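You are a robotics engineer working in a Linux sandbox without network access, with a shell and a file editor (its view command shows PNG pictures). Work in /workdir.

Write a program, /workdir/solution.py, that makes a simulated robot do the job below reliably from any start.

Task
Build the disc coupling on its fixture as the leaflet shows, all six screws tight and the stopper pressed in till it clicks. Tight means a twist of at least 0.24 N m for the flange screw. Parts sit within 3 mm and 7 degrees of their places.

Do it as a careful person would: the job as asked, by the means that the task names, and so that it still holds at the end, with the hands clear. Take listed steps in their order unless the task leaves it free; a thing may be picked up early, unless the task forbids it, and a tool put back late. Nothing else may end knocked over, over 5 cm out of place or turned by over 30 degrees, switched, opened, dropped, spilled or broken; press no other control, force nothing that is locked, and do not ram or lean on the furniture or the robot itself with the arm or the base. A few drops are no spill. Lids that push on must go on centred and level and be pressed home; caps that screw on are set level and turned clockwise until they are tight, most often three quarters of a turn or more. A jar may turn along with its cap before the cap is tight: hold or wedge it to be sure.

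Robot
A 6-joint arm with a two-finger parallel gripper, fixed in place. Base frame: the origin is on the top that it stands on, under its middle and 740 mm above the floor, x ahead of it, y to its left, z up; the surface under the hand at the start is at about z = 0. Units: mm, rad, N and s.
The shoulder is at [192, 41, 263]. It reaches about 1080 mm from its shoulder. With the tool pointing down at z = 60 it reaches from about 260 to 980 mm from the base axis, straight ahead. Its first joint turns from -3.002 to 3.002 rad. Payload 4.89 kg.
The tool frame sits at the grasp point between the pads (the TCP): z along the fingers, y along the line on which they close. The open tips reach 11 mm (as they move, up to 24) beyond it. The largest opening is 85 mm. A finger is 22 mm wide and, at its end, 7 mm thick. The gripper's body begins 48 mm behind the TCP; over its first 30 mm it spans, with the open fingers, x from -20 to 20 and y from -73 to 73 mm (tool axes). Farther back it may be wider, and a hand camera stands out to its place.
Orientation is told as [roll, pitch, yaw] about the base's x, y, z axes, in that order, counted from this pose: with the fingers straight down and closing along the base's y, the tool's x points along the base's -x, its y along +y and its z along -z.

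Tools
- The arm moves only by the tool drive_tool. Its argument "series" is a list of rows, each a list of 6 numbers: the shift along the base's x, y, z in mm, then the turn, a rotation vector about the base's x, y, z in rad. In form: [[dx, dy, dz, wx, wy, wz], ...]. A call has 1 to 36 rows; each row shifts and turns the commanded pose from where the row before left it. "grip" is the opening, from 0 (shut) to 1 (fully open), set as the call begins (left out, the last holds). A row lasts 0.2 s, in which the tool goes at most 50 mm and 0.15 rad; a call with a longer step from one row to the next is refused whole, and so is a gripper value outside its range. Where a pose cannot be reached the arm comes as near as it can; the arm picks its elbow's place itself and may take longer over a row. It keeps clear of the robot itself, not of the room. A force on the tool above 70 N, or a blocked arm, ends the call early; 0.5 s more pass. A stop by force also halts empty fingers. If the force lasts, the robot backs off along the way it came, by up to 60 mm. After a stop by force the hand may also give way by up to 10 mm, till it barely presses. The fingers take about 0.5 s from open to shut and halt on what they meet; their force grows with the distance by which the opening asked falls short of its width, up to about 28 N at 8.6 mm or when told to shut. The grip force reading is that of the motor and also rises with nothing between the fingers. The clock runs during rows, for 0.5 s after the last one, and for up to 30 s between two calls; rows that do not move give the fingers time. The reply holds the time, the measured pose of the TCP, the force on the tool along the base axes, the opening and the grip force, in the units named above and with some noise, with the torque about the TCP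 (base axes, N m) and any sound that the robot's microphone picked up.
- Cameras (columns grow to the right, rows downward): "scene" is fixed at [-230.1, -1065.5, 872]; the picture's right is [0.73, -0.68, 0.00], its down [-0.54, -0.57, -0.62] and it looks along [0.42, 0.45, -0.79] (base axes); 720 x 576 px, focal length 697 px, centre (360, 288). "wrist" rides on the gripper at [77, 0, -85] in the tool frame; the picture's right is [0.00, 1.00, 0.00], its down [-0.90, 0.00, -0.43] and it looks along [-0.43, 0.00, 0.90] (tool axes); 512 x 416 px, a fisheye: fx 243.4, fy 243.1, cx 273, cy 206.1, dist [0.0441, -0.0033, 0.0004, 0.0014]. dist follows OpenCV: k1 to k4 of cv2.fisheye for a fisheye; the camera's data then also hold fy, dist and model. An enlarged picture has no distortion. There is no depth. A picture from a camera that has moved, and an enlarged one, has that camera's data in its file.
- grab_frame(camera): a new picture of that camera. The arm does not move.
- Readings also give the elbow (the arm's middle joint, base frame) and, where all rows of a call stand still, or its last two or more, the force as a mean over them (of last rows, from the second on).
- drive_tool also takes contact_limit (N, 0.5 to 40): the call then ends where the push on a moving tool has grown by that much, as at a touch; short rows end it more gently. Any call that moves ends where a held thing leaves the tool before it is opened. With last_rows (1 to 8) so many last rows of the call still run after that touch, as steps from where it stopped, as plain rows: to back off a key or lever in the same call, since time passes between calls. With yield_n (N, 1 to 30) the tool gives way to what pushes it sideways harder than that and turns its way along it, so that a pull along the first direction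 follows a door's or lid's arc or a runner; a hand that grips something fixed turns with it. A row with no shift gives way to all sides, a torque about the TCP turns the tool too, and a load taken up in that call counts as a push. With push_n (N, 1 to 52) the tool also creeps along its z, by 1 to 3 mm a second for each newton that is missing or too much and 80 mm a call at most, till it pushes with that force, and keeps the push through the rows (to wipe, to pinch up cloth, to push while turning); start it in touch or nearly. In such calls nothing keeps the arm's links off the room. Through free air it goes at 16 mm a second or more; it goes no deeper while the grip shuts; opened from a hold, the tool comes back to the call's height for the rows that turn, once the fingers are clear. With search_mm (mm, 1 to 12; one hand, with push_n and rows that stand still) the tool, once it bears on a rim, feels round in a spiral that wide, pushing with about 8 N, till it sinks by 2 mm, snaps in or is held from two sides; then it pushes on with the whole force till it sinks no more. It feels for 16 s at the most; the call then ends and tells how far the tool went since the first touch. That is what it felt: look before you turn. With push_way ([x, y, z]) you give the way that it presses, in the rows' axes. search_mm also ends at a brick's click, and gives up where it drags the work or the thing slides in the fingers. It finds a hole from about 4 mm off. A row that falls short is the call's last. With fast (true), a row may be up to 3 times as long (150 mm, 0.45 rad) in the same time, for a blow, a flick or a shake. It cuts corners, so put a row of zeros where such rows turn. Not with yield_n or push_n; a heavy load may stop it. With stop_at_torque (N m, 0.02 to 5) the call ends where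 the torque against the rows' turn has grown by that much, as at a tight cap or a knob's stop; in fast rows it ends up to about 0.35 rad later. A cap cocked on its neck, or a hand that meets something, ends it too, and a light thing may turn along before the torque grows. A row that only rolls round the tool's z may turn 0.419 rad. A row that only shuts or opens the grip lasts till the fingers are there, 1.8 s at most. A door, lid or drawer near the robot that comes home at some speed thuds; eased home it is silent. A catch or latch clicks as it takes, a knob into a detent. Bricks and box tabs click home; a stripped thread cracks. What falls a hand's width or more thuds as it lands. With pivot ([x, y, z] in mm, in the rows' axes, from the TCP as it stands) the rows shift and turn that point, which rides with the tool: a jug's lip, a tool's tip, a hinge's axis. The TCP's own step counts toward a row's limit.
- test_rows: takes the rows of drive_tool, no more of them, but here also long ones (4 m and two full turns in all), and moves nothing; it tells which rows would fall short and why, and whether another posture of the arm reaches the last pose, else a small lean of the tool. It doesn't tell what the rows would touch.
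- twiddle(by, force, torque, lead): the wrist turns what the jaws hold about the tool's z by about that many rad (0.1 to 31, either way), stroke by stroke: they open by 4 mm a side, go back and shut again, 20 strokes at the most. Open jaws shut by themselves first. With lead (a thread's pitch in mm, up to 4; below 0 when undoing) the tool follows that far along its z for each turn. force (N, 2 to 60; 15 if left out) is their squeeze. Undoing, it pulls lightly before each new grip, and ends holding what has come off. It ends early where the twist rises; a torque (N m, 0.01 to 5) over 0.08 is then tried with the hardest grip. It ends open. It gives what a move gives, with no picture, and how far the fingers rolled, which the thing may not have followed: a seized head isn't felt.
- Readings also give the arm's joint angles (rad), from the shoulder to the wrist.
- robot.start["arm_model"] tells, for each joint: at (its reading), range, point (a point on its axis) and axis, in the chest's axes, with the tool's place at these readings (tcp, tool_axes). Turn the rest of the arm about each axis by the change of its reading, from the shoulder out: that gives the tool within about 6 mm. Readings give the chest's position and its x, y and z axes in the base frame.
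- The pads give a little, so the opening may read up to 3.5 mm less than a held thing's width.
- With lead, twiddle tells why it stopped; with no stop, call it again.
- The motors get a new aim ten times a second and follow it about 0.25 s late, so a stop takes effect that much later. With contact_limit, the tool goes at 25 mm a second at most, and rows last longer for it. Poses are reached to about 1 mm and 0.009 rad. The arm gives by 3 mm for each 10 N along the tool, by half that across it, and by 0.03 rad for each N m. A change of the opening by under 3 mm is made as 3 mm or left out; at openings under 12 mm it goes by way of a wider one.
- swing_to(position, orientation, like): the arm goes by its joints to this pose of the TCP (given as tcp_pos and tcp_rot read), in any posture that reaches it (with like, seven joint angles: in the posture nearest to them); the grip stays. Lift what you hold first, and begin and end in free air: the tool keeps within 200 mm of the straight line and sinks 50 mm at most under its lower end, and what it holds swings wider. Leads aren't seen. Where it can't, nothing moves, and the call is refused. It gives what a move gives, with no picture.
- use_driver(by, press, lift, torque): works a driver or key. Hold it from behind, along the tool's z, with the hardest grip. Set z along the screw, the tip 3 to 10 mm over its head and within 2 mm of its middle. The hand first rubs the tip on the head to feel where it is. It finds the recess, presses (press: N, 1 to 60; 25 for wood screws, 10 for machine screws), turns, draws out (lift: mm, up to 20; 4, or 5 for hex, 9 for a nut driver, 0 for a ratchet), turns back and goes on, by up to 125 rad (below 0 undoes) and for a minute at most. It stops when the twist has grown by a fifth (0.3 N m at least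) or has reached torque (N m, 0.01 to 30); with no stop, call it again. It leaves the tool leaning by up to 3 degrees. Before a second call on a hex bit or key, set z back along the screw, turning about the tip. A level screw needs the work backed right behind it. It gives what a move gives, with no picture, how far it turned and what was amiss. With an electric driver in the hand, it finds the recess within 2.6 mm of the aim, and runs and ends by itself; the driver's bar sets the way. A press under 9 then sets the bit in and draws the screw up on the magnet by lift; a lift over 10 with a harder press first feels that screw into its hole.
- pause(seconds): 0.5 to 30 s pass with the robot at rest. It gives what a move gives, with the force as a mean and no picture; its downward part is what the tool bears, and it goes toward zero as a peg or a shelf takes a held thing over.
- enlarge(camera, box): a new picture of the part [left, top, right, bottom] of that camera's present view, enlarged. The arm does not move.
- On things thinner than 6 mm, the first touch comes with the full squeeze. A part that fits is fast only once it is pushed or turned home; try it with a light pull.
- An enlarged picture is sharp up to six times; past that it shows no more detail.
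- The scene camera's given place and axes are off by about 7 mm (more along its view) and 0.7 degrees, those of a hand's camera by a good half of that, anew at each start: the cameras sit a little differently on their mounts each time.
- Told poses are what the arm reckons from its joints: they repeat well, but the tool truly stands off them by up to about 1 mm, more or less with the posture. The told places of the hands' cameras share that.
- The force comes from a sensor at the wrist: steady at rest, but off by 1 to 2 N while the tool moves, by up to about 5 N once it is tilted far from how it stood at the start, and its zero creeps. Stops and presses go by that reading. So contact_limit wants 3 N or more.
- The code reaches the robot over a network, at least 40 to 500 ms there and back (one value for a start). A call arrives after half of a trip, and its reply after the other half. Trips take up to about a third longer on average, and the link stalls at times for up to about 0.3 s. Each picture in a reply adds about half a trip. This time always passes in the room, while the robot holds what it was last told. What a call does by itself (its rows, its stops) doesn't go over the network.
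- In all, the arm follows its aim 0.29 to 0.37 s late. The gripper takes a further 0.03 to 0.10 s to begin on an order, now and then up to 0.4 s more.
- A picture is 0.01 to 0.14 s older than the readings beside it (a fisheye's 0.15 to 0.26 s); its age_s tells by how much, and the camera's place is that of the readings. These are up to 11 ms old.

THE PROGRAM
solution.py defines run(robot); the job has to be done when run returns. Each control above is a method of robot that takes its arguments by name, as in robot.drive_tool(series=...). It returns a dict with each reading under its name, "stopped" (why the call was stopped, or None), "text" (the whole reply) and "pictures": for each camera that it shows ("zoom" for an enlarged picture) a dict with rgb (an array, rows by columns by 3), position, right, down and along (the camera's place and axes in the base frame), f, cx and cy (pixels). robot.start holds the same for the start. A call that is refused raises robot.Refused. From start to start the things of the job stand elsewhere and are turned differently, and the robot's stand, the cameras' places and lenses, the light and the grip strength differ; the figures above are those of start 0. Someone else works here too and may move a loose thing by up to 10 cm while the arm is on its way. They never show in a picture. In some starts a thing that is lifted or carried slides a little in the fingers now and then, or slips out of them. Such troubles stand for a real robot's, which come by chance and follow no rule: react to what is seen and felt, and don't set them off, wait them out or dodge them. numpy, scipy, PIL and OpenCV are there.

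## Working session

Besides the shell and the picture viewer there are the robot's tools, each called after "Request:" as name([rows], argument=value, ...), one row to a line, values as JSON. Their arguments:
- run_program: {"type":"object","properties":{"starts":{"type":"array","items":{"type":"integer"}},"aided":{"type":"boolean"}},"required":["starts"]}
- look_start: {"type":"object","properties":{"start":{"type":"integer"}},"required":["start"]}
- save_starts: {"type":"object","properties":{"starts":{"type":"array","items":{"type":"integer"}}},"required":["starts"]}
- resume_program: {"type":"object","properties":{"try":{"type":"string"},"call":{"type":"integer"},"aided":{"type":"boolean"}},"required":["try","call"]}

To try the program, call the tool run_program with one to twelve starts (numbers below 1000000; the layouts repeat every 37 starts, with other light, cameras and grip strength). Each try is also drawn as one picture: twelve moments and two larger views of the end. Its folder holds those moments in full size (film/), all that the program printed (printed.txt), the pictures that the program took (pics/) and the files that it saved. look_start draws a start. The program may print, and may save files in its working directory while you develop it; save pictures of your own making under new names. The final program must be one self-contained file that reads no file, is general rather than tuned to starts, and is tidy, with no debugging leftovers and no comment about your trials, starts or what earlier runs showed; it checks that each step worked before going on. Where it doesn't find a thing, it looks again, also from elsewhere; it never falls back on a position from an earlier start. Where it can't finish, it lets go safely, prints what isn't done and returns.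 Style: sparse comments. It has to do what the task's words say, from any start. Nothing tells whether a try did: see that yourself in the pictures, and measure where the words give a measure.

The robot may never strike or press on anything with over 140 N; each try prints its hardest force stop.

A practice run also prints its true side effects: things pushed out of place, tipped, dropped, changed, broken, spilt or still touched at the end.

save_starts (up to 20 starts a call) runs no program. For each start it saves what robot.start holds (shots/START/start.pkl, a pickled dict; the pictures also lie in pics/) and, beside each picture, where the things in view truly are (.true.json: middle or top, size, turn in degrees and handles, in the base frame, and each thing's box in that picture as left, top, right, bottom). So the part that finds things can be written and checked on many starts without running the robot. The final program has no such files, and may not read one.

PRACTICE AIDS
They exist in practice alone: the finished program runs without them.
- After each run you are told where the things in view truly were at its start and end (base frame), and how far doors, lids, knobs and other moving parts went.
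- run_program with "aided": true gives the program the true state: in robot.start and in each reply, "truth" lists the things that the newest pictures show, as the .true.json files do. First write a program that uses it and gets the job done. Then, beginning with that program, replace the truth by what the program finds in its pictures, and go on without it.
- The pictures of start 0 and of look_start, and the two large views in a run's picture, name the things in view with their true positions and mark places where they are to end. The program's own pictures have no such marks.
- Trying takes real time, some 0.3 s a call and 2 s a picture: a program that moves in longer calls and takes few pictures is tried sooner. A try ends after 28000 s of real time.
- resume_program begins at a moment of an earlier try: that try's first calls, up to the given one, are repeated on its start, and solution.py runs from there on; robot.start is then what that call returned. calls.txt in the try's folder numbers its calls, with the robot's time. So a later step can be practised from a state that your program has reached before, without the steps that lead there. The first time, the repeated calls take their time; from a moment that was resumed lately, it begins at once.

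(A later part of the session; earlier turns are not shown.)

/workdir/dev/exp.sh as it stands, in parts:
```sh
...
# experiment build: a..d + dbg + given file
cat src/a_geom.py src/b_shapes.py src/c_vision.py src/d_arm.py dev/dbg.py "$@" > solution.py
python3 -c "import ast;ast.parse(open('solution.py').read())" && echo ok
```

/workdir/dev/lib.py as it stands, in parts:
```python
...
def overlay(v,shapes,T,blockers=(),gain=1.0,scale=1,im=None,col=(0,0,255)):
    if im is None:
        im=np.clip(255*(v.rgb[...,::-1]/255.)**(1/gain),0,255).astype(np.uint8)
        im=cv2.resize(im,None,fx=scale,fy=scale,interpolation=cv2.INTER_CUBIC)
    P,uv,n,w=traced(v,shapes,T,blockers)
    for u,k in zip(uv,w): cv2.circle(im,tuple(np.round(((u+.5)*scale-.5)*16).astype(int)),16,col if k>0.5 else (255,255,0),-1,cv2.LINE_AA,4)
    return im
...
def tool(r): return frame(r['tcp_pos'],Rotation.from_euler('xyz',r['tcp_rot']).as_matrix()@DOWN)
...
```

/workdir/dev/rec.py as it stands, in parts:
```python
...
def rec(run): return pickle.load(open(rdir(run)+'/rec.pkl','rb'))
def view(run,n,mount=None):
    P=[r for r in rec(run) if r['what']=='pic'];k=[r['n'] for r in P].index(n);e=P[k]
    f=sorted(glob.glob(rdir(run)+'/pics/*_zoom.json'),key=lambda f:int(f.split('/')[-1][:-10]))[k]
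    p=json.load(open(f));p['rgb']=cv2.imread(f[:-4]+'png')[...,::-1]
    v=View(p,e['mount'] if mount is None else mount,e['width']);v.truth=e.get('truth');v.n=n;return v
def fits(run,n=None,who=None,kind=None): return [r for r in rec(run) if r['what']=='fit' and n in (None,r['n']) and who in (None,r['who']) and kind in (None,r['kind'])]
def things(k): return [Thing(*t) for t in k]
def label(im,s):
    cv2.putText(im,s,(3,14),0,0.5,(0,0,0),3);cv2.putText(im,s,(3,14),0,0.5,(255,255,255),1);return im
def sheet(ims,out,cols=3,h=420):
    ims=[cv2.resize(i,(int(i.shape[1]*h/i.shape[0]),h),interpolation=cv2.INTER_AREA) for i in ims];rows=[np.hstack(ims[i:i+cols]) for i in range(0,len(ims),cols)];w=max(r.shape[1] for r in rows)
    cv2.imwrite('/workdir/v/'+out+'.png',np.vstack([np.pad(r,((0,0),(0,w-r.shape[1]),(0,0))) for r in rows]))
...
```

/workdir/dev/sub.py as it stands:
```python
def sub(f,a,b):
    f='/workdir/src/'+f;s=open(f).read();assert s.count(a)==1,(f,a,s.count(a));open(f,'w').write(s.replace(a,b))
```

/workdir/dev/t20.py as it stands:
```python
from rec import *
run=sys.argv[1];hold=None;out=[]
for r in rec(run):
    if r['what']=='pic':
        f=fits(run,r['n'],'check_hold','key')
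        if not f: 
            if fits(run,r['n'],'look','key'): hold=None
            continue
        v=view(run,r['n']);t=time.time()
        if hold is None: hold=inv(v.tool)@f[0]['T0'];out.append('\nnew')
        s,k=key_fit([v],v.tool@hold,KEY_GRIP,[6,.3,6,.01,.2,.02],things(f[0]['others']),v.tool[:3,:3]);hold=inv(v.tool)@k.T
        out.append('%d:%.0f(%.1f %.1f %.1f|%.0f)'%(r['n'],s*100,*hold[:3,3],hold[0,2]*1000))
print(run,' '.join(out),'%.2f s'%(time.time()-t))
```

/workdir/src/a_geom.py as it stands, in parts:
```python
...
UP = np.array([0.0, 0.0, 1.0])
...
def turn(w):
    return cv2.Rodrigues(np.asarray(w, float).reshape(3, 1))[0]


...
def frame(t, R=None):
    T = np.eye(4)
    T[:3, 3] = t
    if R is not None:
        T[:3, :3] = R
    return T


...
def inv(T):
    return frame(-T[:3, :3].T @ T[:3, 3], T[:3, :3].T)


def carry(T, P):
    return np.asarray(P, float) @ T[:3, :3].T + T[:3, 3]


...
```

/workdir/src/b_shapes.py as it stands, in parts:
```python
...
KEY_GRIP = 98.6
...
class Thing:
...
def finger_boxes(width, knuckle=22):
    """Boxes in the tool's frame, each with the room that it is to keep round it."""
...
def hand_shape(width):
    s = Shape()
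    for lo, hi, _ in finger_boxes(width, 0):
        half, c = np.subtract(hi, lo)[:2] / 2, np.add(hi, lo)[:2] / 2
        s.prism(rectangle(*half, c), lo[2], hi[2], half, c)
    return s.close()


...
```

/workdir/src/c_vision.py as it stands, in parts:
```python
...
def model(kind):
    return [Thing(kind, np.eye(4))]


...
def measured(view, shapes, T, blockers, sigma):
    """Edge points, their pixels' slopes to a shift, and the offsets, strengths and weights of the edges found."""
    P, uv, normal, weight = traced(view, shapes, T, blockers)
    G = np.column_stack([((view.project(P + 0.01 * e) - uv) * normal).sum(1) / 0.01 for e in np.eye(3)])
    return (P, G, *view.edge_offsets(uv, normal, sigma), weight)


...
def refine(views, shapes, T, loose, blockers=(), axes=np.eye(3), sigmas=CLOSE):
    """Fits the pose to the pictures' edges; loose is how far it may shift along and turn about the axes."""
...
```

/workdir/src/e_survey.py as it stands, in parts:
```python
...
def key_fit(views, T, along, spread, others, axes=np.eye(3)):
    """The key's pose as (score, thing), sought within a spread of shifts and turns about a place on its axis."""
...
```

```bash
cd /workdir/dev && for r in 0 23 29; do python3 t20.py 20:$r; done; python3 lg.py 20:29 570 625 | cut -c1-170
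```

```text
20:0 
new 211:94(33.5 -0.3 90.7|-330) 213:92(33.4 -0.3 90.8|-329) 220:94(33.4 -0.2 90.8|-329) 
new 235:96(0.9 -0.1 94.2|5) 237:95(0.8 -0.1 94.3|4) 255:91(-1.4 -0.1 99.3|28) 256:94(-1.4 -0.1 99.3|28) 258:95(-1.4 -0.1 99.2|29) 265:95(-1.4 -0.1 99.2|28) 
new 280:95(12.9 0.7 95.4|-118) 282:95(13.1 0.5 95.3|-121) 295:95(15.6 -0.4 93.7|-140) 308:94(-1.3 -1.2 93.2|15) 321:93(-1.5 -0.2 93.2|18) 334:94(-2.0 -0.2 93.1|23) 351:90(-1.5 0.0 92.8|21) 360:93(-1.6 -0.1 92.5|23) 361:93(-1.6 -0.2 92.5|23) 363:95(-2.0 -0.1 93.0|24) 370:95(-1.9 -0.1 92.9|23) 
new 385:95(0.2 -0.2 94.2|6) 387:86(0.3 -0.2 93.7|7) 400:88(0.4 -0.1 93.6|6) 413:90(0.3 -0.2 93.7|8) 426:92(-0.7 -0.2 99.9|17) 427:92(-0.7 -0.2 99.9|17) 429:93(-1.1 -0.1 100.4|19) 436:92(-1.1 -0.1 100.4|19) 0.16 s
20:23 
new 218:95(0.5 -0.1 94.3|2) 220:93(0.2 -0.1 94.9|3) 239:93(-0.5 -0.2 95.0|7) 252:93(-0.9 -0.0 94.9|13) 265:93(-0.9 -0.0 94.8|14) 281:89(-0.6 -0.0 94.7|11) 312:91(-1.0 -0.0 96.9|14) 321:91(-1.1 -0.1 96.9|16) 330:92(-1.1 -0.0 96.9|16) 331:88(-1.1 -0.0 96.9|16) 333:92(-1.1 0.0 96.8|19) 340:91(-1.2 0.1 96.8|20) 
new 355:93(11.8 1.0 96.3|-110) 357:90(11.7 0.8 96.3|-107) 358:92(11.8 0.7 96.2|-108) 360:90(9.2 0.2 103.4|-81) 
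new 374:92(0.1 1.0 95.5|9) 376:90(0.6 0.8 95.2|3) 393:91(0.1 0.2 95.5|6) 409:91(0.1 -0.1 95.4|6) 422:91(-1.4 -0.2 95.3|22) 435:90(-1.6 -0.2 95.3|24) 436:90(-1.5 -0.1 95.3|23) 438:92(-1.7 -0.1 95.6|27) 445:91(-1.7 -0.1 95.5|27) 
new 460:93(1.0 -0.0 93.7|2) 462:90(1.1 0.0 93.4|-1) 479:82(0.8 0.0 93.9|4) 481:95(1.2 -0.0 93.1|-0) 
new 640:94(-0.9 0.6 93.4|20) 642:93(-1.3 0.5 94.1|20) 656:92(-1.0 -0.1 94.0|17) 669:93(-1.1 -0.1 94.0|18) 682:93(-1.2 -0.1 94.1|19) 695:93(-1.7 -0.1 94.1|24) 713:91(-1.8 -0.1 94.1|25) 724:93(0.1 -0.4 91.8|17) 737:93(-0.6 -0.4 91.3|25) 750:88(-5.6 -0.2 99.5|67) 781:90(-2.9 -0.2 98.9|42) 782:92(-2.9 -0.4 98.8|41) 784:90(-2.6 -0.1 98.5|42) 791:93(-2.7 -0.0 98.7|42) 799:91(-3.9 -0.1 103.4|46) 801:89(-6.4 -0.0 103.8|74) 803:86(-4.3 -0.0 103.6|49) 810:90(-4.2 0.0 103.6|48) 818:90(1.5 0.0 103.4|-13) 826:82(12.7 0.2 102.2|-134) 828:88(13.0 0.2 102.0|-137) 830:88(13.0 0.2 102.1|-137) 0.16 s
20:29 
new 220:95(-32.6 -0.1 91.0|338) 222:94(-33.7 -0.2 90.8|348) 
new 236:96(0.0 0.1 93.8|11) 238:96(0.3 0.1 93.4|12) 258:96(0.2 -0.1 93.3|12) 271:96(-0.0 -0.2 93.3|15) 284:96(-0.5 -0.6 93.5|16) 300:96(-0.4 0.1 93.6|15) 323:96(-0.4 -0.2 93.6|15) 336:96(-0.5 -0.6 93.5|16) 355:96(-1.0 -0.4 93.4|21) 374:96(-1.0 -0.1 93.4|21) 386:96(-0.6 -0.9 93.3|16) 402:91(-0.4 -0.5 93.2|16) 404:96(-0.2 -0.4 92.8|15) 411:96(-0.2 -0.2 92.9|15) 
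new 585:95(-4.7 1.1 94.7|97) 587:95(-0.3 1.0 93.5|60) 588:95(0.3 1.0 93.4|55) 590:95(-2.4 0.9 94.4|77) 597:95(-3.0 0.7 94.5|82) 605:95(-2.6 0.6 94.4|77) 613:95(-2.1 0.5 94.4|72) 620:95(-1.7 0.4 94.4|68) 622:95(-2.9 0.2 94.5|78) 629:95(-2.9 0.1 94.5|79) 637:95(-2.5 -0.1 94.5|74) 645:95(-1.9 -0.2 94.5|68) 652:95(-0.7 -0.3 94.3|56) 654:95(-0.7 -0.2 94.4|55) 661:95(-0.7 -0.1 94.4|56) 669:94(0.1 -0.0 94.3|47) 677:96(1.2 -0.0 94.3|35) 684:96(2.2 -0.0 94.2|25) 686:96(2.2 0.0 94.1|25) 693:96(2.2 -0.0 94.0|24) 701:96(3.9 0.1 94.0|6) 709:96(5.6 0.1 93.7|-12) 716:97(7.9 0.2 93.4|-37) 718:97(7.8 0.1 93.4|-36) 0.15 s
(refit) thin hub 0.94 [-0.5 -0.16 0.13] [0 0 -0.003] err[0.3 -0.1 0] tilt0
#571 t1180 insert[2] [274.2 573.5 123.3] j6 -1.51 F[-2 2 2.9] Tz0.06 w17.6
> lower [264.3 583.4 80.6] y133.3 z[0 0.001 1] 16.00
#572 t1182 lower[3] [274.2 573.6 118.1] j6 -1.51 F[-2 2 2.2] Tz0.07 w17.6
#573 t1185 lower[12 cl=6] [273.6 573.1 97.9] j6 -1.51 F[-1 2 2.6] Tz0.07 w17.6
< lower 0.15
> stands_upright
(refit) screw 0.77 [-0.15 -0.28 0.1] [0.009 -0.012 0] err[0.1 -0.9 0.2] tilt0
< stands_upright True
< insert True
#575 t1188 grip[3 grip=0.34] [273.6 573.1 97.9] j6 -1.51 F[-1 2 2.6] Tz0.09 w28.4
#576 t1189 rise[4] [273.4 573.1 139.8] j6 -1.51 F[-2 2 1.8] Tz0.05 w28.4
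> confirm <screw [264.2 583.3 80.7] y133.5> <thin hub [240.8 609 57.9] y13.5 z[0 0.001 1]> [264.9 583.6 70.1] y133.5 z[0 0.001 1]
(refit) thin hub 0.82 [-0.44 -0.16 0.01] [0 0 -0.006] err[0.4 -0.1 -0.1] tilt0
(refit) screw 0.75 [0.5 0.03 -0.67] [-0.003 0.003 0] err[-0.2 -0.7 -0.2] tilt0
< confirm True
< persist <screw [264.3 583.3 70.1] y133.2 z[0 0.001 1]>
> persist  tightening a screw 6
> tighten <screw [250.3 641.5 70.1] y-91.7 z[0 0.001 1]> <thin hub [240.4 608.8 57.9] y13.2 z[0 0.001 1]> [17.5 30.31 8]
> fetch_key
> take <key [226.6 772.9 5.8] y-88.0 z[-0.001 0.004 1]> <grip lean0 w16/34 c1>
#579 t1193 go[9 grip=0.40] [226 773.3 155] j6 -0.42 F[0 0 0.4] Tz0.02 w33.6
(look) key 0.86 [6.53 -4.51 -0.01] [0 0 -0.027]
#581 t1196 take[3] [233 768.1 142.2] j6 -0.40 F[0 0 0.4] Tz0.05 w33.6
#582 t1199 take[10 cl=5] [233.1 769 99.8] j6 -0.40 F[0 0 0.3] Tz0.06 w33.6
#583 t1201 grip[3 grip=0.00] [233.1 769.1 100.1] j6 -0.40 F[0 1 0.8] Tz0.04 w15.6
#584 t1203 rise[6] [233.2 769 163.1] j6 -0.40 F[0 0 -0.7] Tz0.03 w15.6
< take None hold [1 -0.3 94.3] y0.1 z[-0.007 0.003 -1]
> check_hold
(check_hold) key 0.64 [0 0 -0.23] [0.042 -0.003 0.006]
(check_hold) key 0.87 [-0.03 0.19 -0.14] [0.011 0.004 -0.009]
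(check_hold) key 0.91 [0 -0.35 0.52] [0.002 -0.001 0.002]
(check_hold) key 0.93 [0 0 -0.02] [-0.002 -0.001 0.002]
< check_hold True hold [-19.2 -0.6 89.9] y0.8 z[0.253 0.001 -0.967]
< fetch_key None
#586 t1210 go[23] [242.1 634.1 181.3] j6 -2.76 F[-1 1 -1.2] Tz-0.03 w15.6
> check_hold
(check_hold) key 0.85 [0.19 0.18 0.2] [0.002 0.002 0.014]
< check_hold True hold [-19.5 -0.7 89.7] y0.2 z[0.255 0.006 -0.967]
< tighten !! the key sits askew in the hand
> tighten <screw [250.3 641.5 70.1] y-91.7 z[0 0.001 1]> <thin hub [240.4 608.8 57.9] y13.2 z[0 0.001 1]> [17.5 30.31 8]
> fetch_key
> park_key
> check_hold
(check_hold) key 0.87 [0.06 0.06 0.09] [-0.001 0.003 0.012]
< check_hold True hold [-19.9 -0.9 89.7] y-0.3 z[0.26 0.01 -0.966]
> stand_key <rack [278.7 789.8 0.3] y135.1> [10]
> insert <rack [278.7 789.8 0.3] y135.1> [261.8 738.9 5] y0.0 18.30 4.00
#589 t1218 go[13] [249.8 739 124.9] j6 -1.93 F[0 0 -1.5] Tz0.02 w15.6
> check_hold
(check_hold) key 0.85 [0.23 0 0.12] [0.001 -0.007 -0.005]
< check_hold True hold [-19.5 -1.2 89.7] y0.1 z[0.254 0.012 -0.967]
(look) rack 0.98 [3.49 -1.01 -0.03] [0 0 0.009]
#592 t1220 insert[2] [262.1 737.3 125.2] j6 -1.96 F[0 0 -1.8] Tz0.02 w15.6
> lower [265.8 737.7 5] y0.5 18.30
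#593 t1222 lower[3] [261.8 737.6 119.1] j6 -1.96 F[0 0 -1.8] Tz0.03 w15.6
#594 t1224 lower[13 cl=6] [261.8 737.6 116.2] j6 -1.96 F[0 0 0.6] Tz0.04 w15.6 STOP 5
< lower 19.55
#595 t1225 rise[3] [261.6 737.5 124.7] j6 -1.96 F[0 0 -1.7] Tz0.02 w15.6
#596 t1228 go[7] [253.7 737.8 125] j6 -1.95 F[0 0 -1.4] Tz0.01 w15.6
> check_hold
(check_hold) key 0.92 [0.13 0 0.01] [0.002 -0.005 0]
< check_hold True hold [-19.2 -1.6 89.5] y0.1 z[0.251 0.016 -0.968]
(look) rack 0.89 [-0.05 0.29 -0.05] [0 0 0]
#599 t1230 insert[2] [261.7 737.3 124.8] j6 -1.96 F[0 0 -1.2] Tz0.02 w15.6
> lower [265.8 738 4.9] y0.6 18.30
#600 t1232 lower[3] [262.1 738.3 118.7] j6 -1.96 F[0 0 -1.6] Tz0.02 w15.6
#601 t1234 lower[13 cl=6] [262.1 738.4 116.5] j6 -1.96 F[0 0 0.2] Tz0.05 w15.6 STOP 5
< lower 20.07
#602 t1252 insert[2 push_n=8 search_mm=3 push_way=[0 0 -1]] [262.9 741.4 115.8] j6 -1.96 F[0 0 6.2] Tz0.04 w15.6 the tool went since the first touch: [0.8 2.5 -0.3]
#603 t1253 rise[3] [263.6 740 120.4] j6 -1.96 F[0 0 -1.6] Tz0.01 w15.6
#604 t1256 go[7] [254.2 738.1 124.9] j6 -1.95 F[0 0 -1.7] Tz0.03 w15.6
> check_hold
(check_hold) key 0.92 [0.24 0 0.12] [0.001 -0.004 0]
< check_hold True hold [-19 -1.7 89.4] y0.1 z[0.247 0.017 -0.969]
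(look) rack 0.89 [0.24 -0.02 -0.03] [0 0 0.001]
#607 t1258 insert[2] [262.6 737.7 124.9] j6 -1.96 F[0 0 -1.2] Tz0.03 w15.6
> lower [266.1 737.9 4.9] y0.6 18.30
#608 t1260 lower[3] [262.6 737.6 118.4] j6 -1.96 F[0 0 -1.4] Tz0.02 w15.6
#609 t1262 lower[13 cl=6] [262.7 738 116.1] j6 -1.96 F[0 0 0.2] Tz0.03 w15.6 STOP 5
< lower 19.86
#610 t1279 insert[2 push_n=8 search_mm=3 push_way=[0 0 -1]] [263.9 740.3 115.7] j6 -1.96 F[0 0 6.3] Tz0.02 w15.6 the tool went since the first touch: [1.3 2.1 -0.2]
#611 t1281 rise[3] [264.8 739.2 120.1] j6 -1.96 F[0 0 -1.7] Tz0.02 w15.6
#612 t1284 go[7] [253.8 737.9 125.1] j6 -1.96 F[0 0 -1.4] Tz0.06 w15.6
> check_hold
(check_hold) key 0.92 [0.26 0.01 0.18] [-0.002 0 -0.003]
< check_hold True hold [-19 -1.7 88.8] y0.3 z[0.248 0.016 -0.969]
(look) rack 0.89 [0.24 0.13 -0.04] [0 0 0.001]
#615 t1286 insert[2] [263.1 737.4 124.7] j6 -1.97 F[-1 0 -1.1] Tz0.01 w15.6
> lower [266.3 738 4.9] y0.7 18.30
#616 t1288 lower[3] [263.2 737.9 117.9] j6 -1.97 F[0 0 -1.5] Tz0.05 w15.6
#617 t1290 lower[13 cl=6] [262.8 738.2 116.2] j6 -1.97 F[1 0 0.2] Tz0.01 w15.6 STOP 4
< lower 20.61
#618 t1307 insert[2 push_n=8 search_mm=3 push_way=[0 0 -1]] [264.3 740.5 115.7] j6 -1.97 F[0 0 6.3] Tz0.02 w15.6 the tool went since the first touch: [1.4 2 0]
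#619 t1309 rise[3] [265.4 739.2 119.4] j6 -1.97 F[0 0 -1.7] Tz0.01 w15.6
< insert False
< stand_key False
< park_key False
< fetch_key !! the key sits askew in the hand
< tighten !! the key sits askew in the hand
> tighten <screw [250.3 641.5 70.1] y-91.7 z[0 0.001 1]> <thin hub [240.4 608.8 57.9] y13.2 z[0 0.001 1]> [17.5 30.31 8]
> fetch_key
> park_key
> check_hold
(check_hold) key 0.82 [0.1 0 0.08] [-0.001 0.002 -0.003]
< check_hold True hold [-19.1 -1.7 88.9] y0.6 z[0.252 0.015 -0.968]
> stand_key <rack [282.6 789.2 0.2] y135.7> [10]
> insert <rack [282.6 789.2 0.2] y135.7> [232 771.5 5] y0.0 18.30 4.00
#621 t1316 go[8] [219.6 771.3 124.7] j6 -1.90 F[0 0 -1.6] Tz0.03 w15.6
> check_hold
(check_hold) key 0.91 [0.34 0.01 0.24] [0.001 -0.004 -0.001]
< check_hold True hold [-18.9 -2 88.6] y0.7 z[0.249 0.017 -0.968]
(look) rack 0.99 [0.12 -0.05 -0.18] [0 0 0.001]
#624 t1318 insert[2] [228.5 771.4 123.6] j6 -1.90 F[0 0 -1.5] Tz0.01 w15.6
> lower [232.1 771.5 4.8] y0.1 18.30
#625 t1320 lower[3] [227.9 771.3 117.8] j6 -1.90 F[0 0 -1.4] Tz0.02 w15.6
```

```bash
cd /workdir/dev && python3 rec.py h520 c3 20:29 580 585r 587r 20:0 280r 282r 295r
```

```text
(no output)
```

View /workdir/v/o.png

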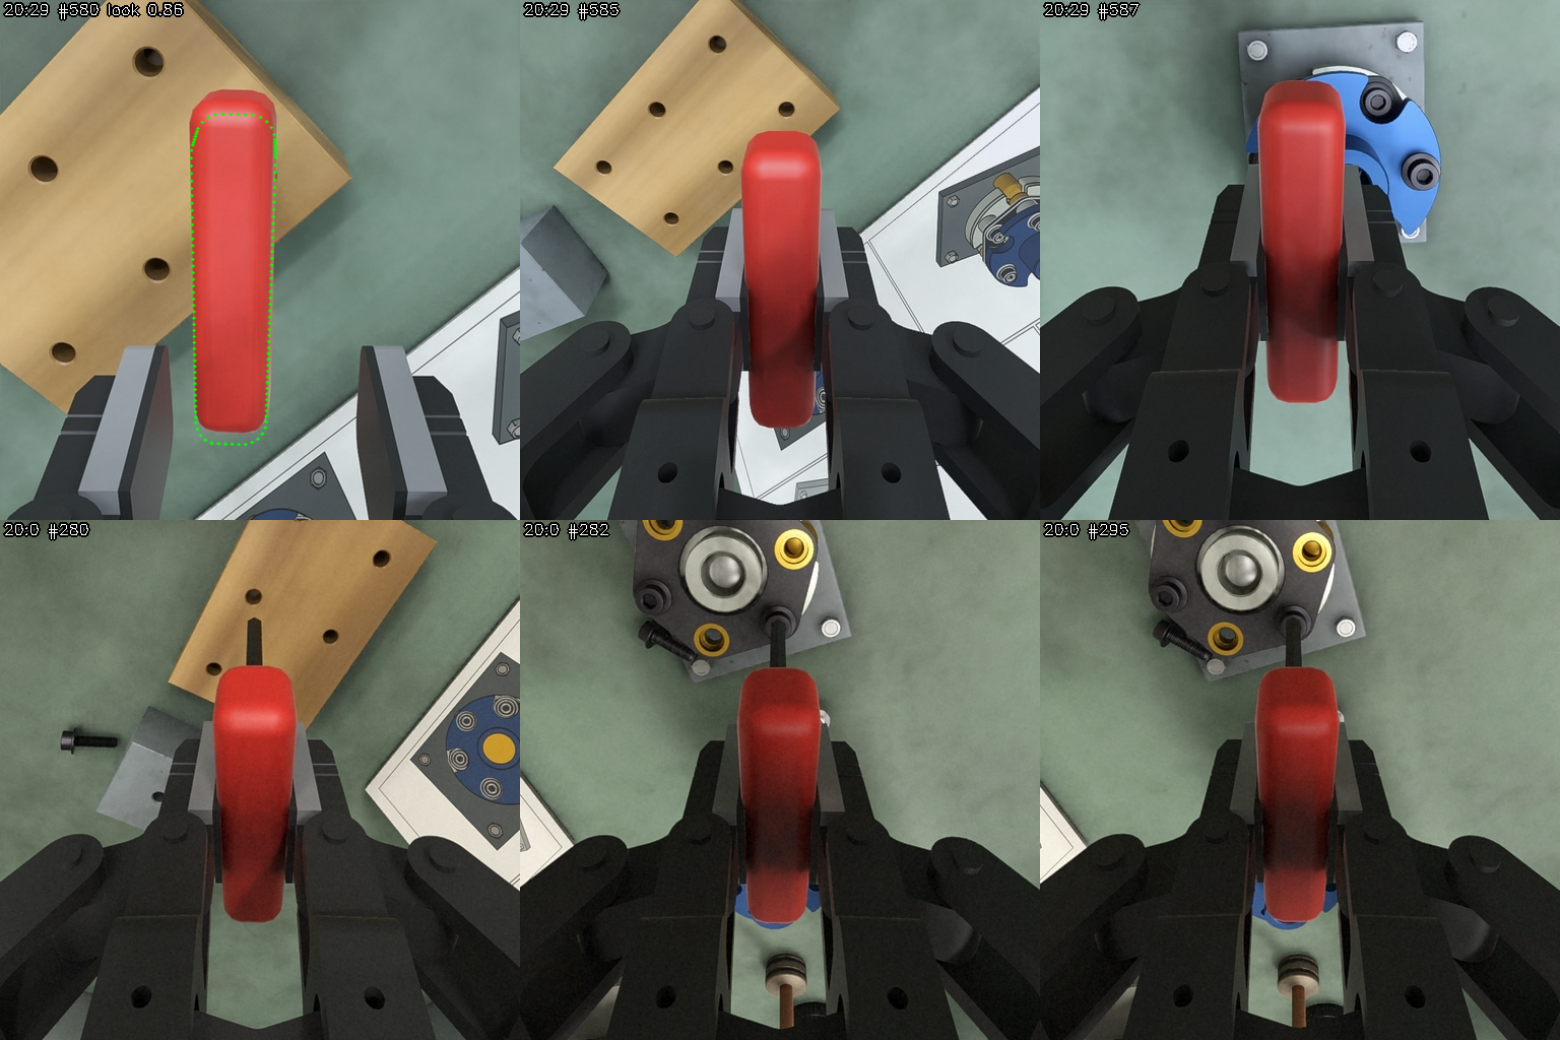

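```bash
cd /workdir/dev && cat > t21.py <<'E'
from rec import *
run,n=sys.argv[1],int(sys.argv[2]);v=view(run,n);ims=[]
sh=[Thing('key',frame(-UP*KEY_GRIP))]
print(v.size,v.f,v.width)
for a in (-0.1,-0.04,0.04,0.12,0.18,0.25):
    T=v.tool@frame([4.5,0,-4.5],turn([0,-a,0])@np.diag([1,-1,-1.]))
    T,s=refine([v],sh,T,np.array([20,2,20,.02,1e-5,.02]),[],v.tool[:3,:3],(8,6,5,4,3,2,2,1.5,1.5))
    P,G,off,st,w=measured(v,sh,T,[],1.5);h=inv(v.tool)@T
    print(a,'score %.3f'%s,h[:3,3].round(1),'tip',carry(h,-UP*KEY_GRIP).round(1),'rms %.2f'%np.sqrt((w*st*np.minimum(off**2,9)).sum()/(w*st).sum()),len(P))
    im=overlay(v,sh,T,scale=2,gain=1.3);H,W=im.shape[:2];ims.append(label(im[:,int(W*.35):int(W*.65)].copy(),'%.2f'%a))
sheet(ims,'o',6,850)
E
python3 t21.py 20:29 585
```

```text
[512 512] 445.3 15.6
-0.1 score 0.574 [ 2.  -0.   0.1] tip [11.8  0.9 98.2] rms 1.27 127
-0.04 score 0.593 [ 3.5 -0.5 -6.2] tip [ 7.5  0.7 92.3] rms 1.36 124
0.04 score 0.851 [ 4.5 -0.3 -4.5] tip [ 0.5 -0.3 94. ] rms 1.36 77
0.12 score 0.950 [ 4.4 -0.3 -2.6] tip [-7.4 -0.2 95.3] rms 0.69 73
0.18 score 0.910 [ 5.2 -0.3 -5. ] tip [-12.5  -0.   92.1] rms 0.78 65
0.25 score 0.927 [ 5.7 -0.6 -6.3] tip [-18.7  -0.5  89.2] rms 0.79 81
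```

View /workdir/v/o.png

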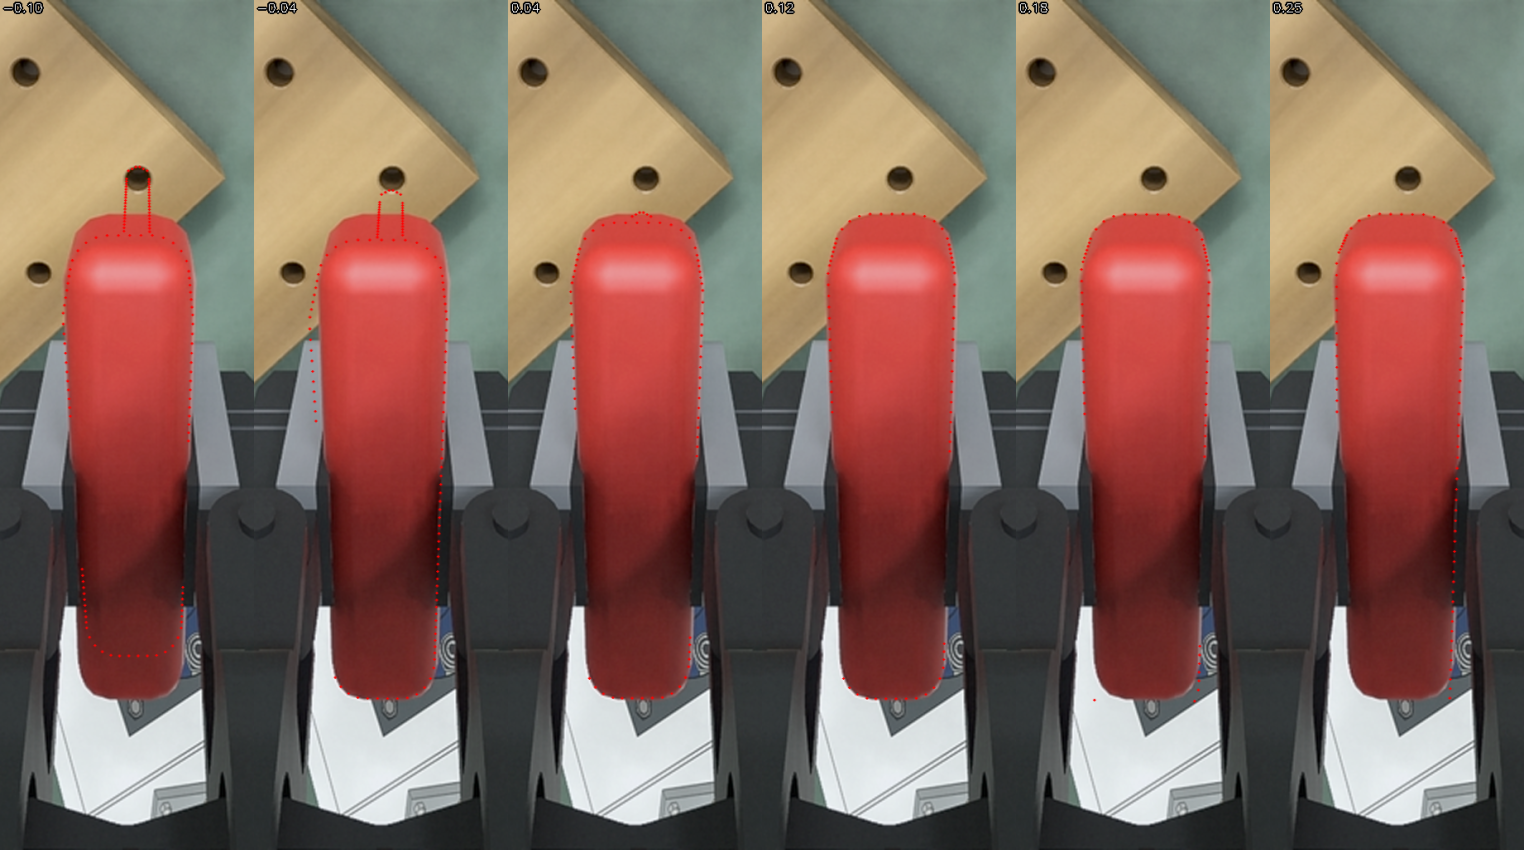

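```bash
cd /workdir/dev && python3 - <<'E'
from sub import sub
sub('b_shapes.py',"for lo, hi, _ in finger_boxes(width, 0):","for lo, hi, _ in finger_boxes(width, 0)[:-1]:")
E
python3 t21.py 20:29 585; for r in 0 23 29; do python3 t20.py 20:$r; done
```

```text
[512 512] 445.3 15.6
-0.1 score 0.574 [ 2.  -0.   0.1] tip [11.8  0.9 98.2] rms 1.27 127
-0.04 score 0.593 [ 3.5 -0.5 -6.2] tip [ 7.5  0.7 92.3] rms 1.36 124
0.04 score 0.851 [ 4.5 -0.3 -4.5] tip [ 0.5 -0.3 94. ] rms 1.36 77
0.12 score 0.844 [ 4.8 -0.4 -3.6] tip [-7.  -0.1 94.3] rms 1.18 88
0.18 score 0.880 [ 5.1 -0.5 -4.8] tip [-12.5  -0.3  92.2] rms 0.78 93
0.25 score 0.823 [ 5.4 -0.5 -5.5] tip [-19.   -0.5  90. ] rms 0.86 93
20:0 
new 211:94(33.5 -0.3 90.7|-330) 213:92(33.4 -0.3 90.8|-329) 220:94(33.4 -0.2 90.8|-329) 
new 235:96(0.9 -0.1 94.2|5) 237:95(0.8 -0.1 94.3|4) 255:91(-1.4 -0.1 99.3|28) 256:94(-1.4 -0.1 99.3|28) 258:95(-1.4 -0.1 99.2|29) 265:95(-1.4 -0.1 99.2|28) 
new 280:95(12.9 0.7 95.4|-118) 282:95(13.1 0.5 95.3|-121) 295:95(15.6 -0.4 93.7|-140) 308:94(-1.3 -1.2 93.2|15) 321:93(-1.5 -0.2 93.2|18) 334:94(-2.0 -0.2 93.1|23) 351:91(-1.3 0.0 92.3|21) 360:94(-1.5 -0.1 92.3|23) 361:93(-1.5 -0.2 92.3|23) 363:95(-2.0 -0.1 92.9|24) 370:95(-1.9 -0.1 92.9|23) 
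new 385:95(0.2 -0.2 94.2|6) 387:86(0.3 -0.2 93.7|7) 400:88(0.4 -0.1 93.6|6) 413:90(0.3 -0.2 93.7|8) 426:92(-0.7 -0.2 99.9|17) 427:92(-0.7 -0.2 99.9|17) 429:93(-1.1 -0.1 100.4|19) 436:92(-1.1 -0.1 100.4|19) 0.17 s
20:23 
new 218:95(0.3 -0.1 94.9|2) 220:93(0.2 -0.1 94.9|1) 239:92(-0.4 -0.2 94.9|8) 252:93(-0.9 -0.0 94.8|13) 265:94(-0.8 -0.0 94.7|14) 281:90(-0.6 -0.0 94.7|11) 312:91(-1.0 -0.0 96.8|15) 321:91(-1.1 -0.1 96.9|16) 330:92(-1.1 -0.0 96.9|16) 331:88(-1.1 0.0 96.9|16) 333:92(-1.1 0.0 96.8|19) 340:91(-1.2 0.1 96.8|20) 
new 355:93(11.8 1.0 96.3|-110) 357:90(11.7 0.8 96.3|-107) 358:92(11.8 0.7 96.2|-108) 360:90(9.2 0.2 103.4|-81) 
new 374:93(0.2 1.0 95.2|8) 376:91(0.6 0.8 95.2|3) 393:91(0.1 0.2 95.4|6) 409:91(0.1 -0.1 95.4|6) 422:92(-1.4 -0.2 95.2|22) 435:91(-1.5 -0.2 95.1|24) 436:89(-1.5 -0.1 95.2|23) 438:92(-1.4 -0.1 95.0|26) 445:92(-1.5 -0.1 95.0|27) 
new 460:93(1.2 -0.0 93.1|3) 462:90(1.2 0.0 93.2|-1) 479:83(1.1 -0.0 93.1|4) 481:95(1.2 -0.0 93.3|-0) 
new 640:94(-1.0 0.6 93.6|20) 642:94(-0.9 0.5 93.2|20) 656:94(-0.6 -0.2 93.1|17) 669:92(-0.7 -0.1 93.1|18) 682:92(-1.1 -0.1 93.8|19) 695:94(-1.6 -0.1 93.9|24) 713:89(-1.5 0.2 93.4|24) 724:93(-0.4 -0.3 93.0|18) 737:92(-1.2 -0.4 92.9|26) 750:88(-4.3 -0.1 99.2|55) 781:92(-2.9 -0.2 98.9|42) 782:89(-2.9 -0.2 98.9|41) 784:90(-2.5 -0.1 98.5|42) 791:93(-2.7 0.0 98.7|42) 799:91(-3.9 -0.0 103.4|46) 801:89(-6.4 -0.0 103.8|74) 803:86(-4.3 -0.0 103.6|49) 810:90(-4.2 0.0 103.6|48) 818:90(1.5 0.1 103.4|-13) 826:82(12.7 0.2 102.2|-134) 828:88(13.0 0.2 102.0|-137) 830:88(13.0 0.2 102.1|-137) 0.18 s
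20:29 
new 220:95(-31.8 -0.1 91.4|329) 222:95(-32.8 -0.2 91.4|338) 
new 236:96(0.1 0.1 93.7|11) 238:96(0.3 0.1 93.4|12) 258:96(0.2 -0.1 93.4|12) 271:96(-0.1 -0.2 93.4|15) 284:96(-0.4 -0.6 93.4|16) 300:96(-0.4 0.1 93.5|15) 323:96(-0.3 -0.2 93.4|15) 336:96(-0.4 -0.6 93.2|16) 355:97(-0.9 -0.4 93.2|21) 374:97(-0.9 -0.1 93.1|21) 386:97(-0.5 -0.9 93.1|16) 402:93(-0.3 -0.5 92.9|16) 404:96(-0.4 -0.4 93.3|15) 411:96(-0.4 -0.2 93.3|15) 
new 585:95(-4.7 1.1 94.7|97) 587:95(-0.3 1.0 93.5|60) 588:95(0.3 1.0 93.4|55) 590:95(-2.4 0.9 94.4|77) 597:95(-3.0 0.7 94.5|82) 605:95(-2.6 0.6 94.4|77) 613:95(-2.0 0.5 94.4|72) 620:95(-1.7 0.4 94.4|68) 622:95(-2.9 0.2 94.5|78) 629:95(-2.9 0.1 94.5|79) 637:95(-2.5 -0.1 94.5|74) 645:95(-1.9 -0.2 94.5|68) 652:95(-0.7 -0.3 94.3|56) 654:95(-0.7 -0.2 94.4|55) 661:95(-0.7 -0.1 94.4|56) 669:94(0.1 -0.0 94.3|47) 677:96(1.2 -0.0 94.3|35) 684:96(2.2 -0.0 94.2|25) 686:96(2.2 0.0 94.1|25) 693:96(2.2 -0.0 94.0|24) 701:96(3.9 0.1 94.0|6) 709:96(5.6 0.1 93.7|-12) 716:97(7.9 0.2 93.4|-37) 718:97(7.8 0.1 93.4|-36) 0.15 s
```

```bash
cd /workdir/dev && cat > t22.py <<'E'
from rec import *
run=sys.argv[1];hold=None;want=list(map(int,sys.argv[2:]));ims=[]
for r in rec(run):
    if r['what']=='pic':
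        f=fits(run,r['n'],'check_hold','key')
        if not f: 
            if fits(run,r['n'],'look','key'): hold=None
            continue
        if r['n']<want[0]: continue
        v=view(run,r['n'])
        if hold is None: hold=inv(v.tool)@f[0]['T0']
        s,k=key_fit([v],v.tool@hold,KEY_GRIP,[6,.3,6,.01,.2,.02],things(f[0]['others']),v.tool[:3,:3]);hold=inv(v.tool)@k.T
        if r['n'] in want:
            im=overlay(v,model('key'),k.T,scale=2,gain=1.3,col=(0,255,0));H,W=im.shape[:2];ims.append(label(im[:,int(W*.35):int(W*.65)].copy(),'%d %.0f'%(r['n'],hold[0,2]*1000)))
sheet(ims,'o',6,850)
E
python3 t22.py 20:29 585 587 620 661 693 716
```

```text
(no output)
```

View /workdir/v/o.png

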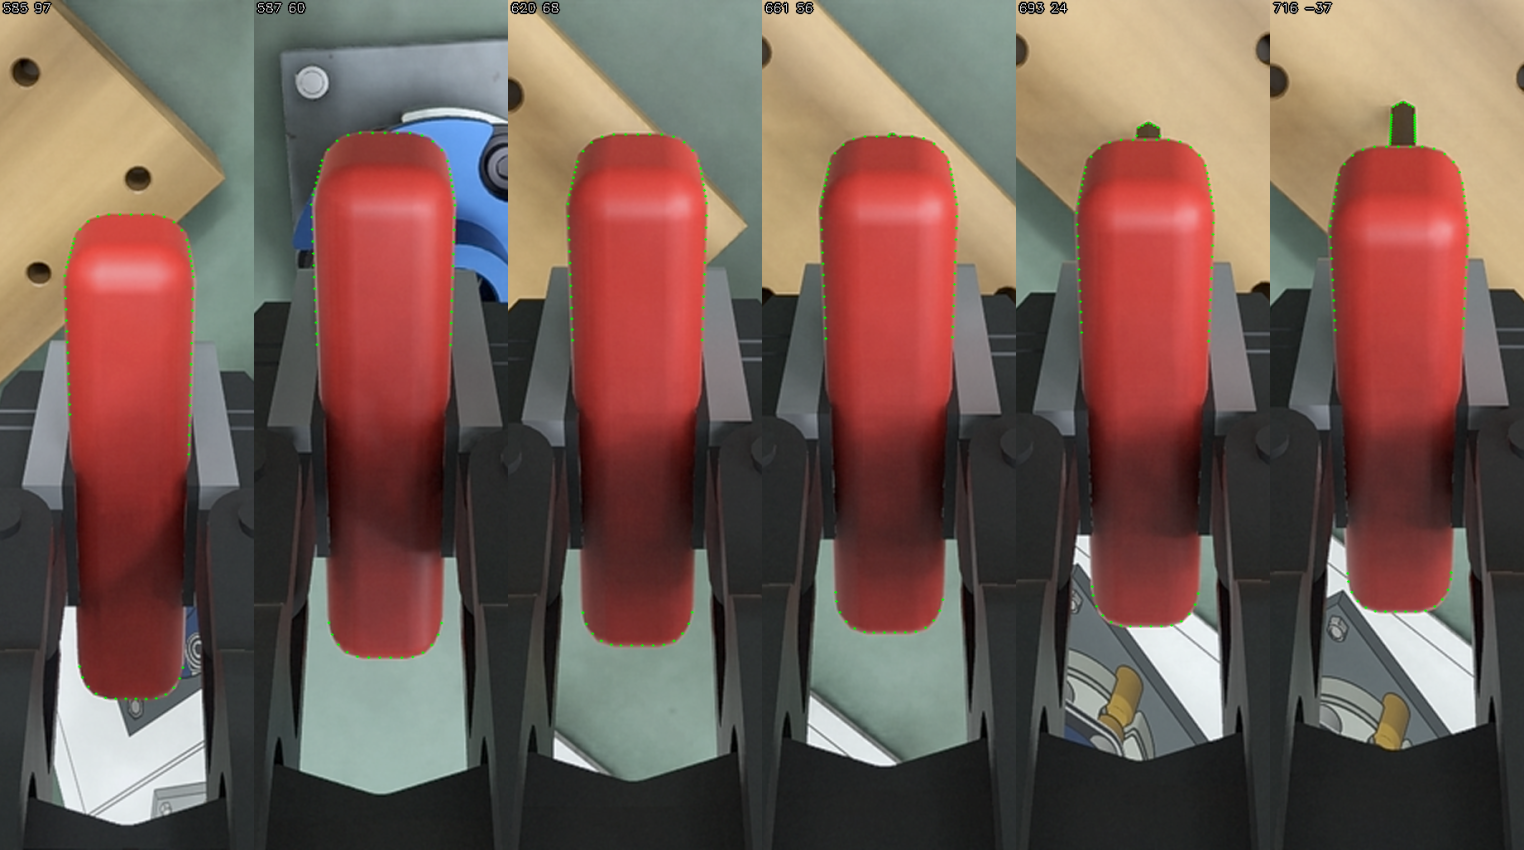

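```bash
cd /workdir/dev && for r in 0 23 29; do echo; echo == $r; grep -E "draw_key \[series=7|> draw_key" ../runs/020_start$r/log.txt | sed -E 's/.*> draw_key.*/|/; s/#([0-9]+) .*F\[([^,]*), ([^,]*), ([^]]*)\].*/\4/' | tr '\n' ' '; done; echo; python3 lg.py 20:23 741 782 -v "refit|check_hold\)" | cut -c1-150; python3 lg.py 20:0 248 255 | cut -c1-150
```

```text
== 0
| -1.03 | -1.09 | -0.98 | -1.82 | -1.09 | -1.09 | -1.16 | | -0.97 | -0.96 | -1.36 
== 23
| -0.86 | -0.79 | -0.91 | -0.74 | -1.09 | -0.54 | | | | | | | -1.03 | | -1.5 | -1.32 | -1.04 | -1.53 | -1.8 | -1.46 | -1.65 | -1.4 | -1.45 | -1.71 | -1.69 | -1.27 | -1.42 -1.58 -1.6 -1.5 -1.28 | 
== 29
| -0.57 | -0.43 | -0.42 | -0.56 | -0.46 | -0.53 | | -0.74 | -0.58 | -0.33 | | | | -0.62 | -0.4 
#741 t1280 tighten[9 cl=4] [225.5 -550.4 166.8] j6 -2.75 F[-1 -1 -0.5] Tz-0.02 w15.6 STOP 6
> engage [225.24 -549.97 73.73] 73.73
#742 t1287 engage[24 push_n=8 sat=0.10] [224.6 -551.7 162.8] j6 -1.07 F[1 -1 7.7] Tz-0.02 w15.6
#743 t1292 engage[24 push_n=8 sat=0.10] [224.2 -550.9 162.8] j6 0.60 F[-1 0 8.2] Tz-0.02 w15.6
#744 t1298 engage[24 push_n=8 sat=0.10] [224.7 -550.6 162.4] j6 2.28 F[-3 3 7.4] Tz-0.02 w15.6
< engage False
> draw_key 73.73 [-1.49 -1.07 -0.81 0.14 -0.25 -0.04]
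#745 t1299 draw_key[3] [225 -550.3 162.4] j6 2.19 F[-4 2 0.9] Tz-0.03 w15.6
#746 t1301 draw_key[7] [225 -551.2 169.4] j6 2.19 F[-2 -1 -1.3] Tz-0.04 w15.6
#747 t1302 rise[2] [225.3 -551.1 176.3] j6 2.19 F[-2 -1 -1.6] Tz-0.05 w15.6
< draw_key None
#748 t1306 tighten[14] [225.5 -551 176] j6 -2.75 F[-1 -1 -1.2] Tz-0.03 w15.6
#749 t1308 go[7] [227.9 -542.8 186.1] j6 -2.75 F[-1 -1 -0.9] Tz-0.03 w15.6
> check_hold
< check_hold True hold [-2.4 -0.7 93.9] y1.3 z[0.043 -0.002 -0.999]
#753 t1310 tighten[3] [225 -547.8 172.8] j6 -2.75 F[-2 0 3.7] Tz-0.04 w15.6
#754 t1311 tighten[10 cl=4] [224.9 -548.2 172.8] j6 -2.75 F[-1 -1 0.3] Tz-0.04 w15.6 STOP 3
#755 t1315 tighten[13 push_n=8 sat=0.15] [225.3 -549 167.3] j6 2.60 F[1 1 8.9] Tz0.0 w15.6
> engage [225.07 -550.21 73.73] 73.73
< engage False
> draw_key 77.77 [-1.59 0.2 3.73 0.28 -0.22 -0.04]
#756 t1316 draw_key[3] [225.3 -548.5 167.3] j6 2.50 F[1 -1 3.8] Tz-0.04 w15.6
#757 t1318 draw_key[7] [224.4 -549 172.9] j6 2.50 F[-1 -1 -1.4] Tz-0.04 w15.6
#758 t1320 draw_key[6] [224.4 -548.8 171.9] j6 2.50 F[-1 1 12.9] Tz-0.04 w15.6
#759 t1322 draw_key[2] [224.3 -548.7 171.9] j6 2.45 F[-1 -1 5.4] Tz-0.04 w15.6
#760 t1324 draw_key[7] [224 -548.4 176.1] j6 2.45 F[-1 0 -1.6] Tz-0.03 w15.6
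#761 t1326 draw_key[6] [224.2 -548.7 172] j6 2.45 F[-2 0 6] Tz-0.04 w15.6
#762 t1327 draw_key[4] [224.5 -548.5 172] j6 2.55 F[-3 -1 5.8] Tz-0.03 w15.6
#763 t1329 draw_key[7] [224.4 -548.5 177] j6 2.55 F[-1 -1 -1.6] Tz-0.05 w15.6
#764 t1331 draw_key[6] [224.4 -549 172] j6 2.55 F[-2 0 4.3] Tz-0.04 w15.6
#765 t1333 draw_key[4] [224.1 -548.7 172] j6 2.40 F[-1 -1 3.3] Tz-0.03 w15.6
#766 t1335 draw_key[7] [224.3 -548.6 177.3] j6 2.40 F[-2 -1 -1.5] Tz-0.04 w15.6
#767 t1337 draw_key[6] [224.2 -548.9 172] j6 2.40 F[-2 0 3.1] Tz-0.02 w15.6
#768 t1338 draw_key[3] [224.3 -548.9 172] j6 2.50 F[-1 0 4.2] Tz-0.04 w15.6
#769 t1340 draw_key[7] [224.2 -548.3 176.7] j6 2.50 F[-2 -1 -1.3] Tz-0.03 w15.6
#770 t1342 draw_key[6] [224.3 -548.5 171.9] j6 2.50 F[-2 0 4.7] Tz-0.02 w15.6
#771 t1344 rise[3] [224.2 -548 178.4] j6 2.50 F[-2 -1 -1.4] Tz-0.04 w15.6
< draw_key None
#772 t1347 tighten[14] [224.2 -547.9 178.8] j6 -2.75 F[-2 0 -1.5] Tz-0.04 w15.6
#773 t1349 tighten[3] [225.2 -548.6 174.4] j6 -2.75 F[-2 -2 -1.1] Tz-0.02 w15.6
#774 t1351 tighten[11 cl=4] [225 -548.3 167.3] j6 -2.75 F[-1 -1 0.3] Tz-0.03 w15.6 STOP 8
> engage [225.07 -550.21 77.77] 73.73
#775 t1355 engage[24 push_n=8 sat=0.10] [226.3 -549.9 166.9] j6 -1.77 F[-2 0 0.4] Tz-0.04 w15.6 STOP 15: the torque grew by the amount asked
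#776 t1356 engage[5 push_n=8] [226.4 -550.2 166.9] j6 -1.77 F[-2 1 6.9] Tz-0.03 w15.6
#777 t1358 engage[5 push_n=8] [226.5 -550.6 167.1] j6 -1.87 F[-2 0 7.8] Tz-0.06 w15.6
< engage False
> draw_key 73.73 [-2.07 -1.5 -1.07 0.22 -0.35 -0.02]
#778 t1360 rise[3] [226.5 -550.2 176.9] j6 -1.87 F[-2 -1 -1.6] Tz-0.05 w15.6
< draw_key None
#779 t1363 tighten[14] [226.6 -550.2 176.8] j6 -2.76 F[-2 -1 -1.4] Tz-0.05 w15.6
#780 t1365 go[7] [227.3 -541.2 185.1] j6 -2.74 F[-2 -1 -1.4] Tz-0.02 w15.6
> check_hold
< check_hold True hold [-2.9 -1.1 93.7] y1.7 z[0.046 -0.001 -0.999]
< tighten !! the key sits askew in the hand
> tighten <screw [225.1 -550.2 65.7] y0.0> <thin hub [260.1 -549.9 57.7] y1.0 z[0 0.002 1]> [-35 0 8]
> fetch_key
> park_key
> check_hold
< check_hold True hold [-3.3 -1.4 93.5] y1.9 z[0.052 0.001 -0.999]
> stand_key <rack [362.3 -704 0.5] y0.1 z[-0.001 0 1]> [10]
> insert <rack [362.3 -704 0.5] y0.1 z[-0.001 0 1]> [386.3 -704 5] y120.0 18.30 4.00
#248 t446 tighten[10 cl=4] [243.4 -619.9 152.2] j6 -2.75 F[-1 0 0.6] Tz0.01 w15.5 STOP 5
#249 t450 tighten[13 push_n=8 sat=0.15] [242.8 -619.4 147.1] j6 2.60 F[-1 1 -0.9] Tz0.03 w15.5
> engage [242.96 -620 57.7] 55.73
< engage False
> draw_key 57.00 [-0.75 -0.19 -0.68 0.02 -0.09 0.02]
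#250 t452 draw_key[3] [243 -619.5 147] j6 2.51 F[-2 1 -0.5] Tz0.0 w15.5
#251 t455 draw_key[7] [243.1 -619.3 153.9] j6 2.51 F[-1 0 -1.1] Tz0.01 w15.5
#252 t456 rise[2] [242.9 -619.4 160.6] j6 2.51 F[0 0 -1.5] Tz-0.01 w15.5
< draw_key None
#253 t460 tighten[14] [242.4 -619.8 160.3] j6 -2.75 F[0 0 -1] Tz0.01 w15.5
#254 t462 go[5] [245.9 -613.3 167.6] j6 -2.75 F[-1 0 -0.9] Tz0.0 w15.5
> check_hold
(check_hold) key 0.67 [-0.05 -0.1 -0.18] [0.008 0.005 -0.03]
(check_hold) key 0.89 [-0.29 -0.83 0.75] [0.001 0 -0.007]
(check_hold) key 0.88 [-0.05 -0.15 -0.29] [0.001 -0.007 0.002]
(check_hold) key 0.87 [-0.17 -0.47 0.23] [-0.001 0.004 -0.013]
< check_hold True hold [-4.6 -0.4 97.3] y0.1 z[0.058 0.002 -0.998]
< tighten !! the key sits askew in the hand
> tighten <screw [243 -620 49] y0.0> <disc [259.7 -651 35.7] y59.5> [17.5 30.31 12]
> fetch_key
> park_key
> check_hold
```

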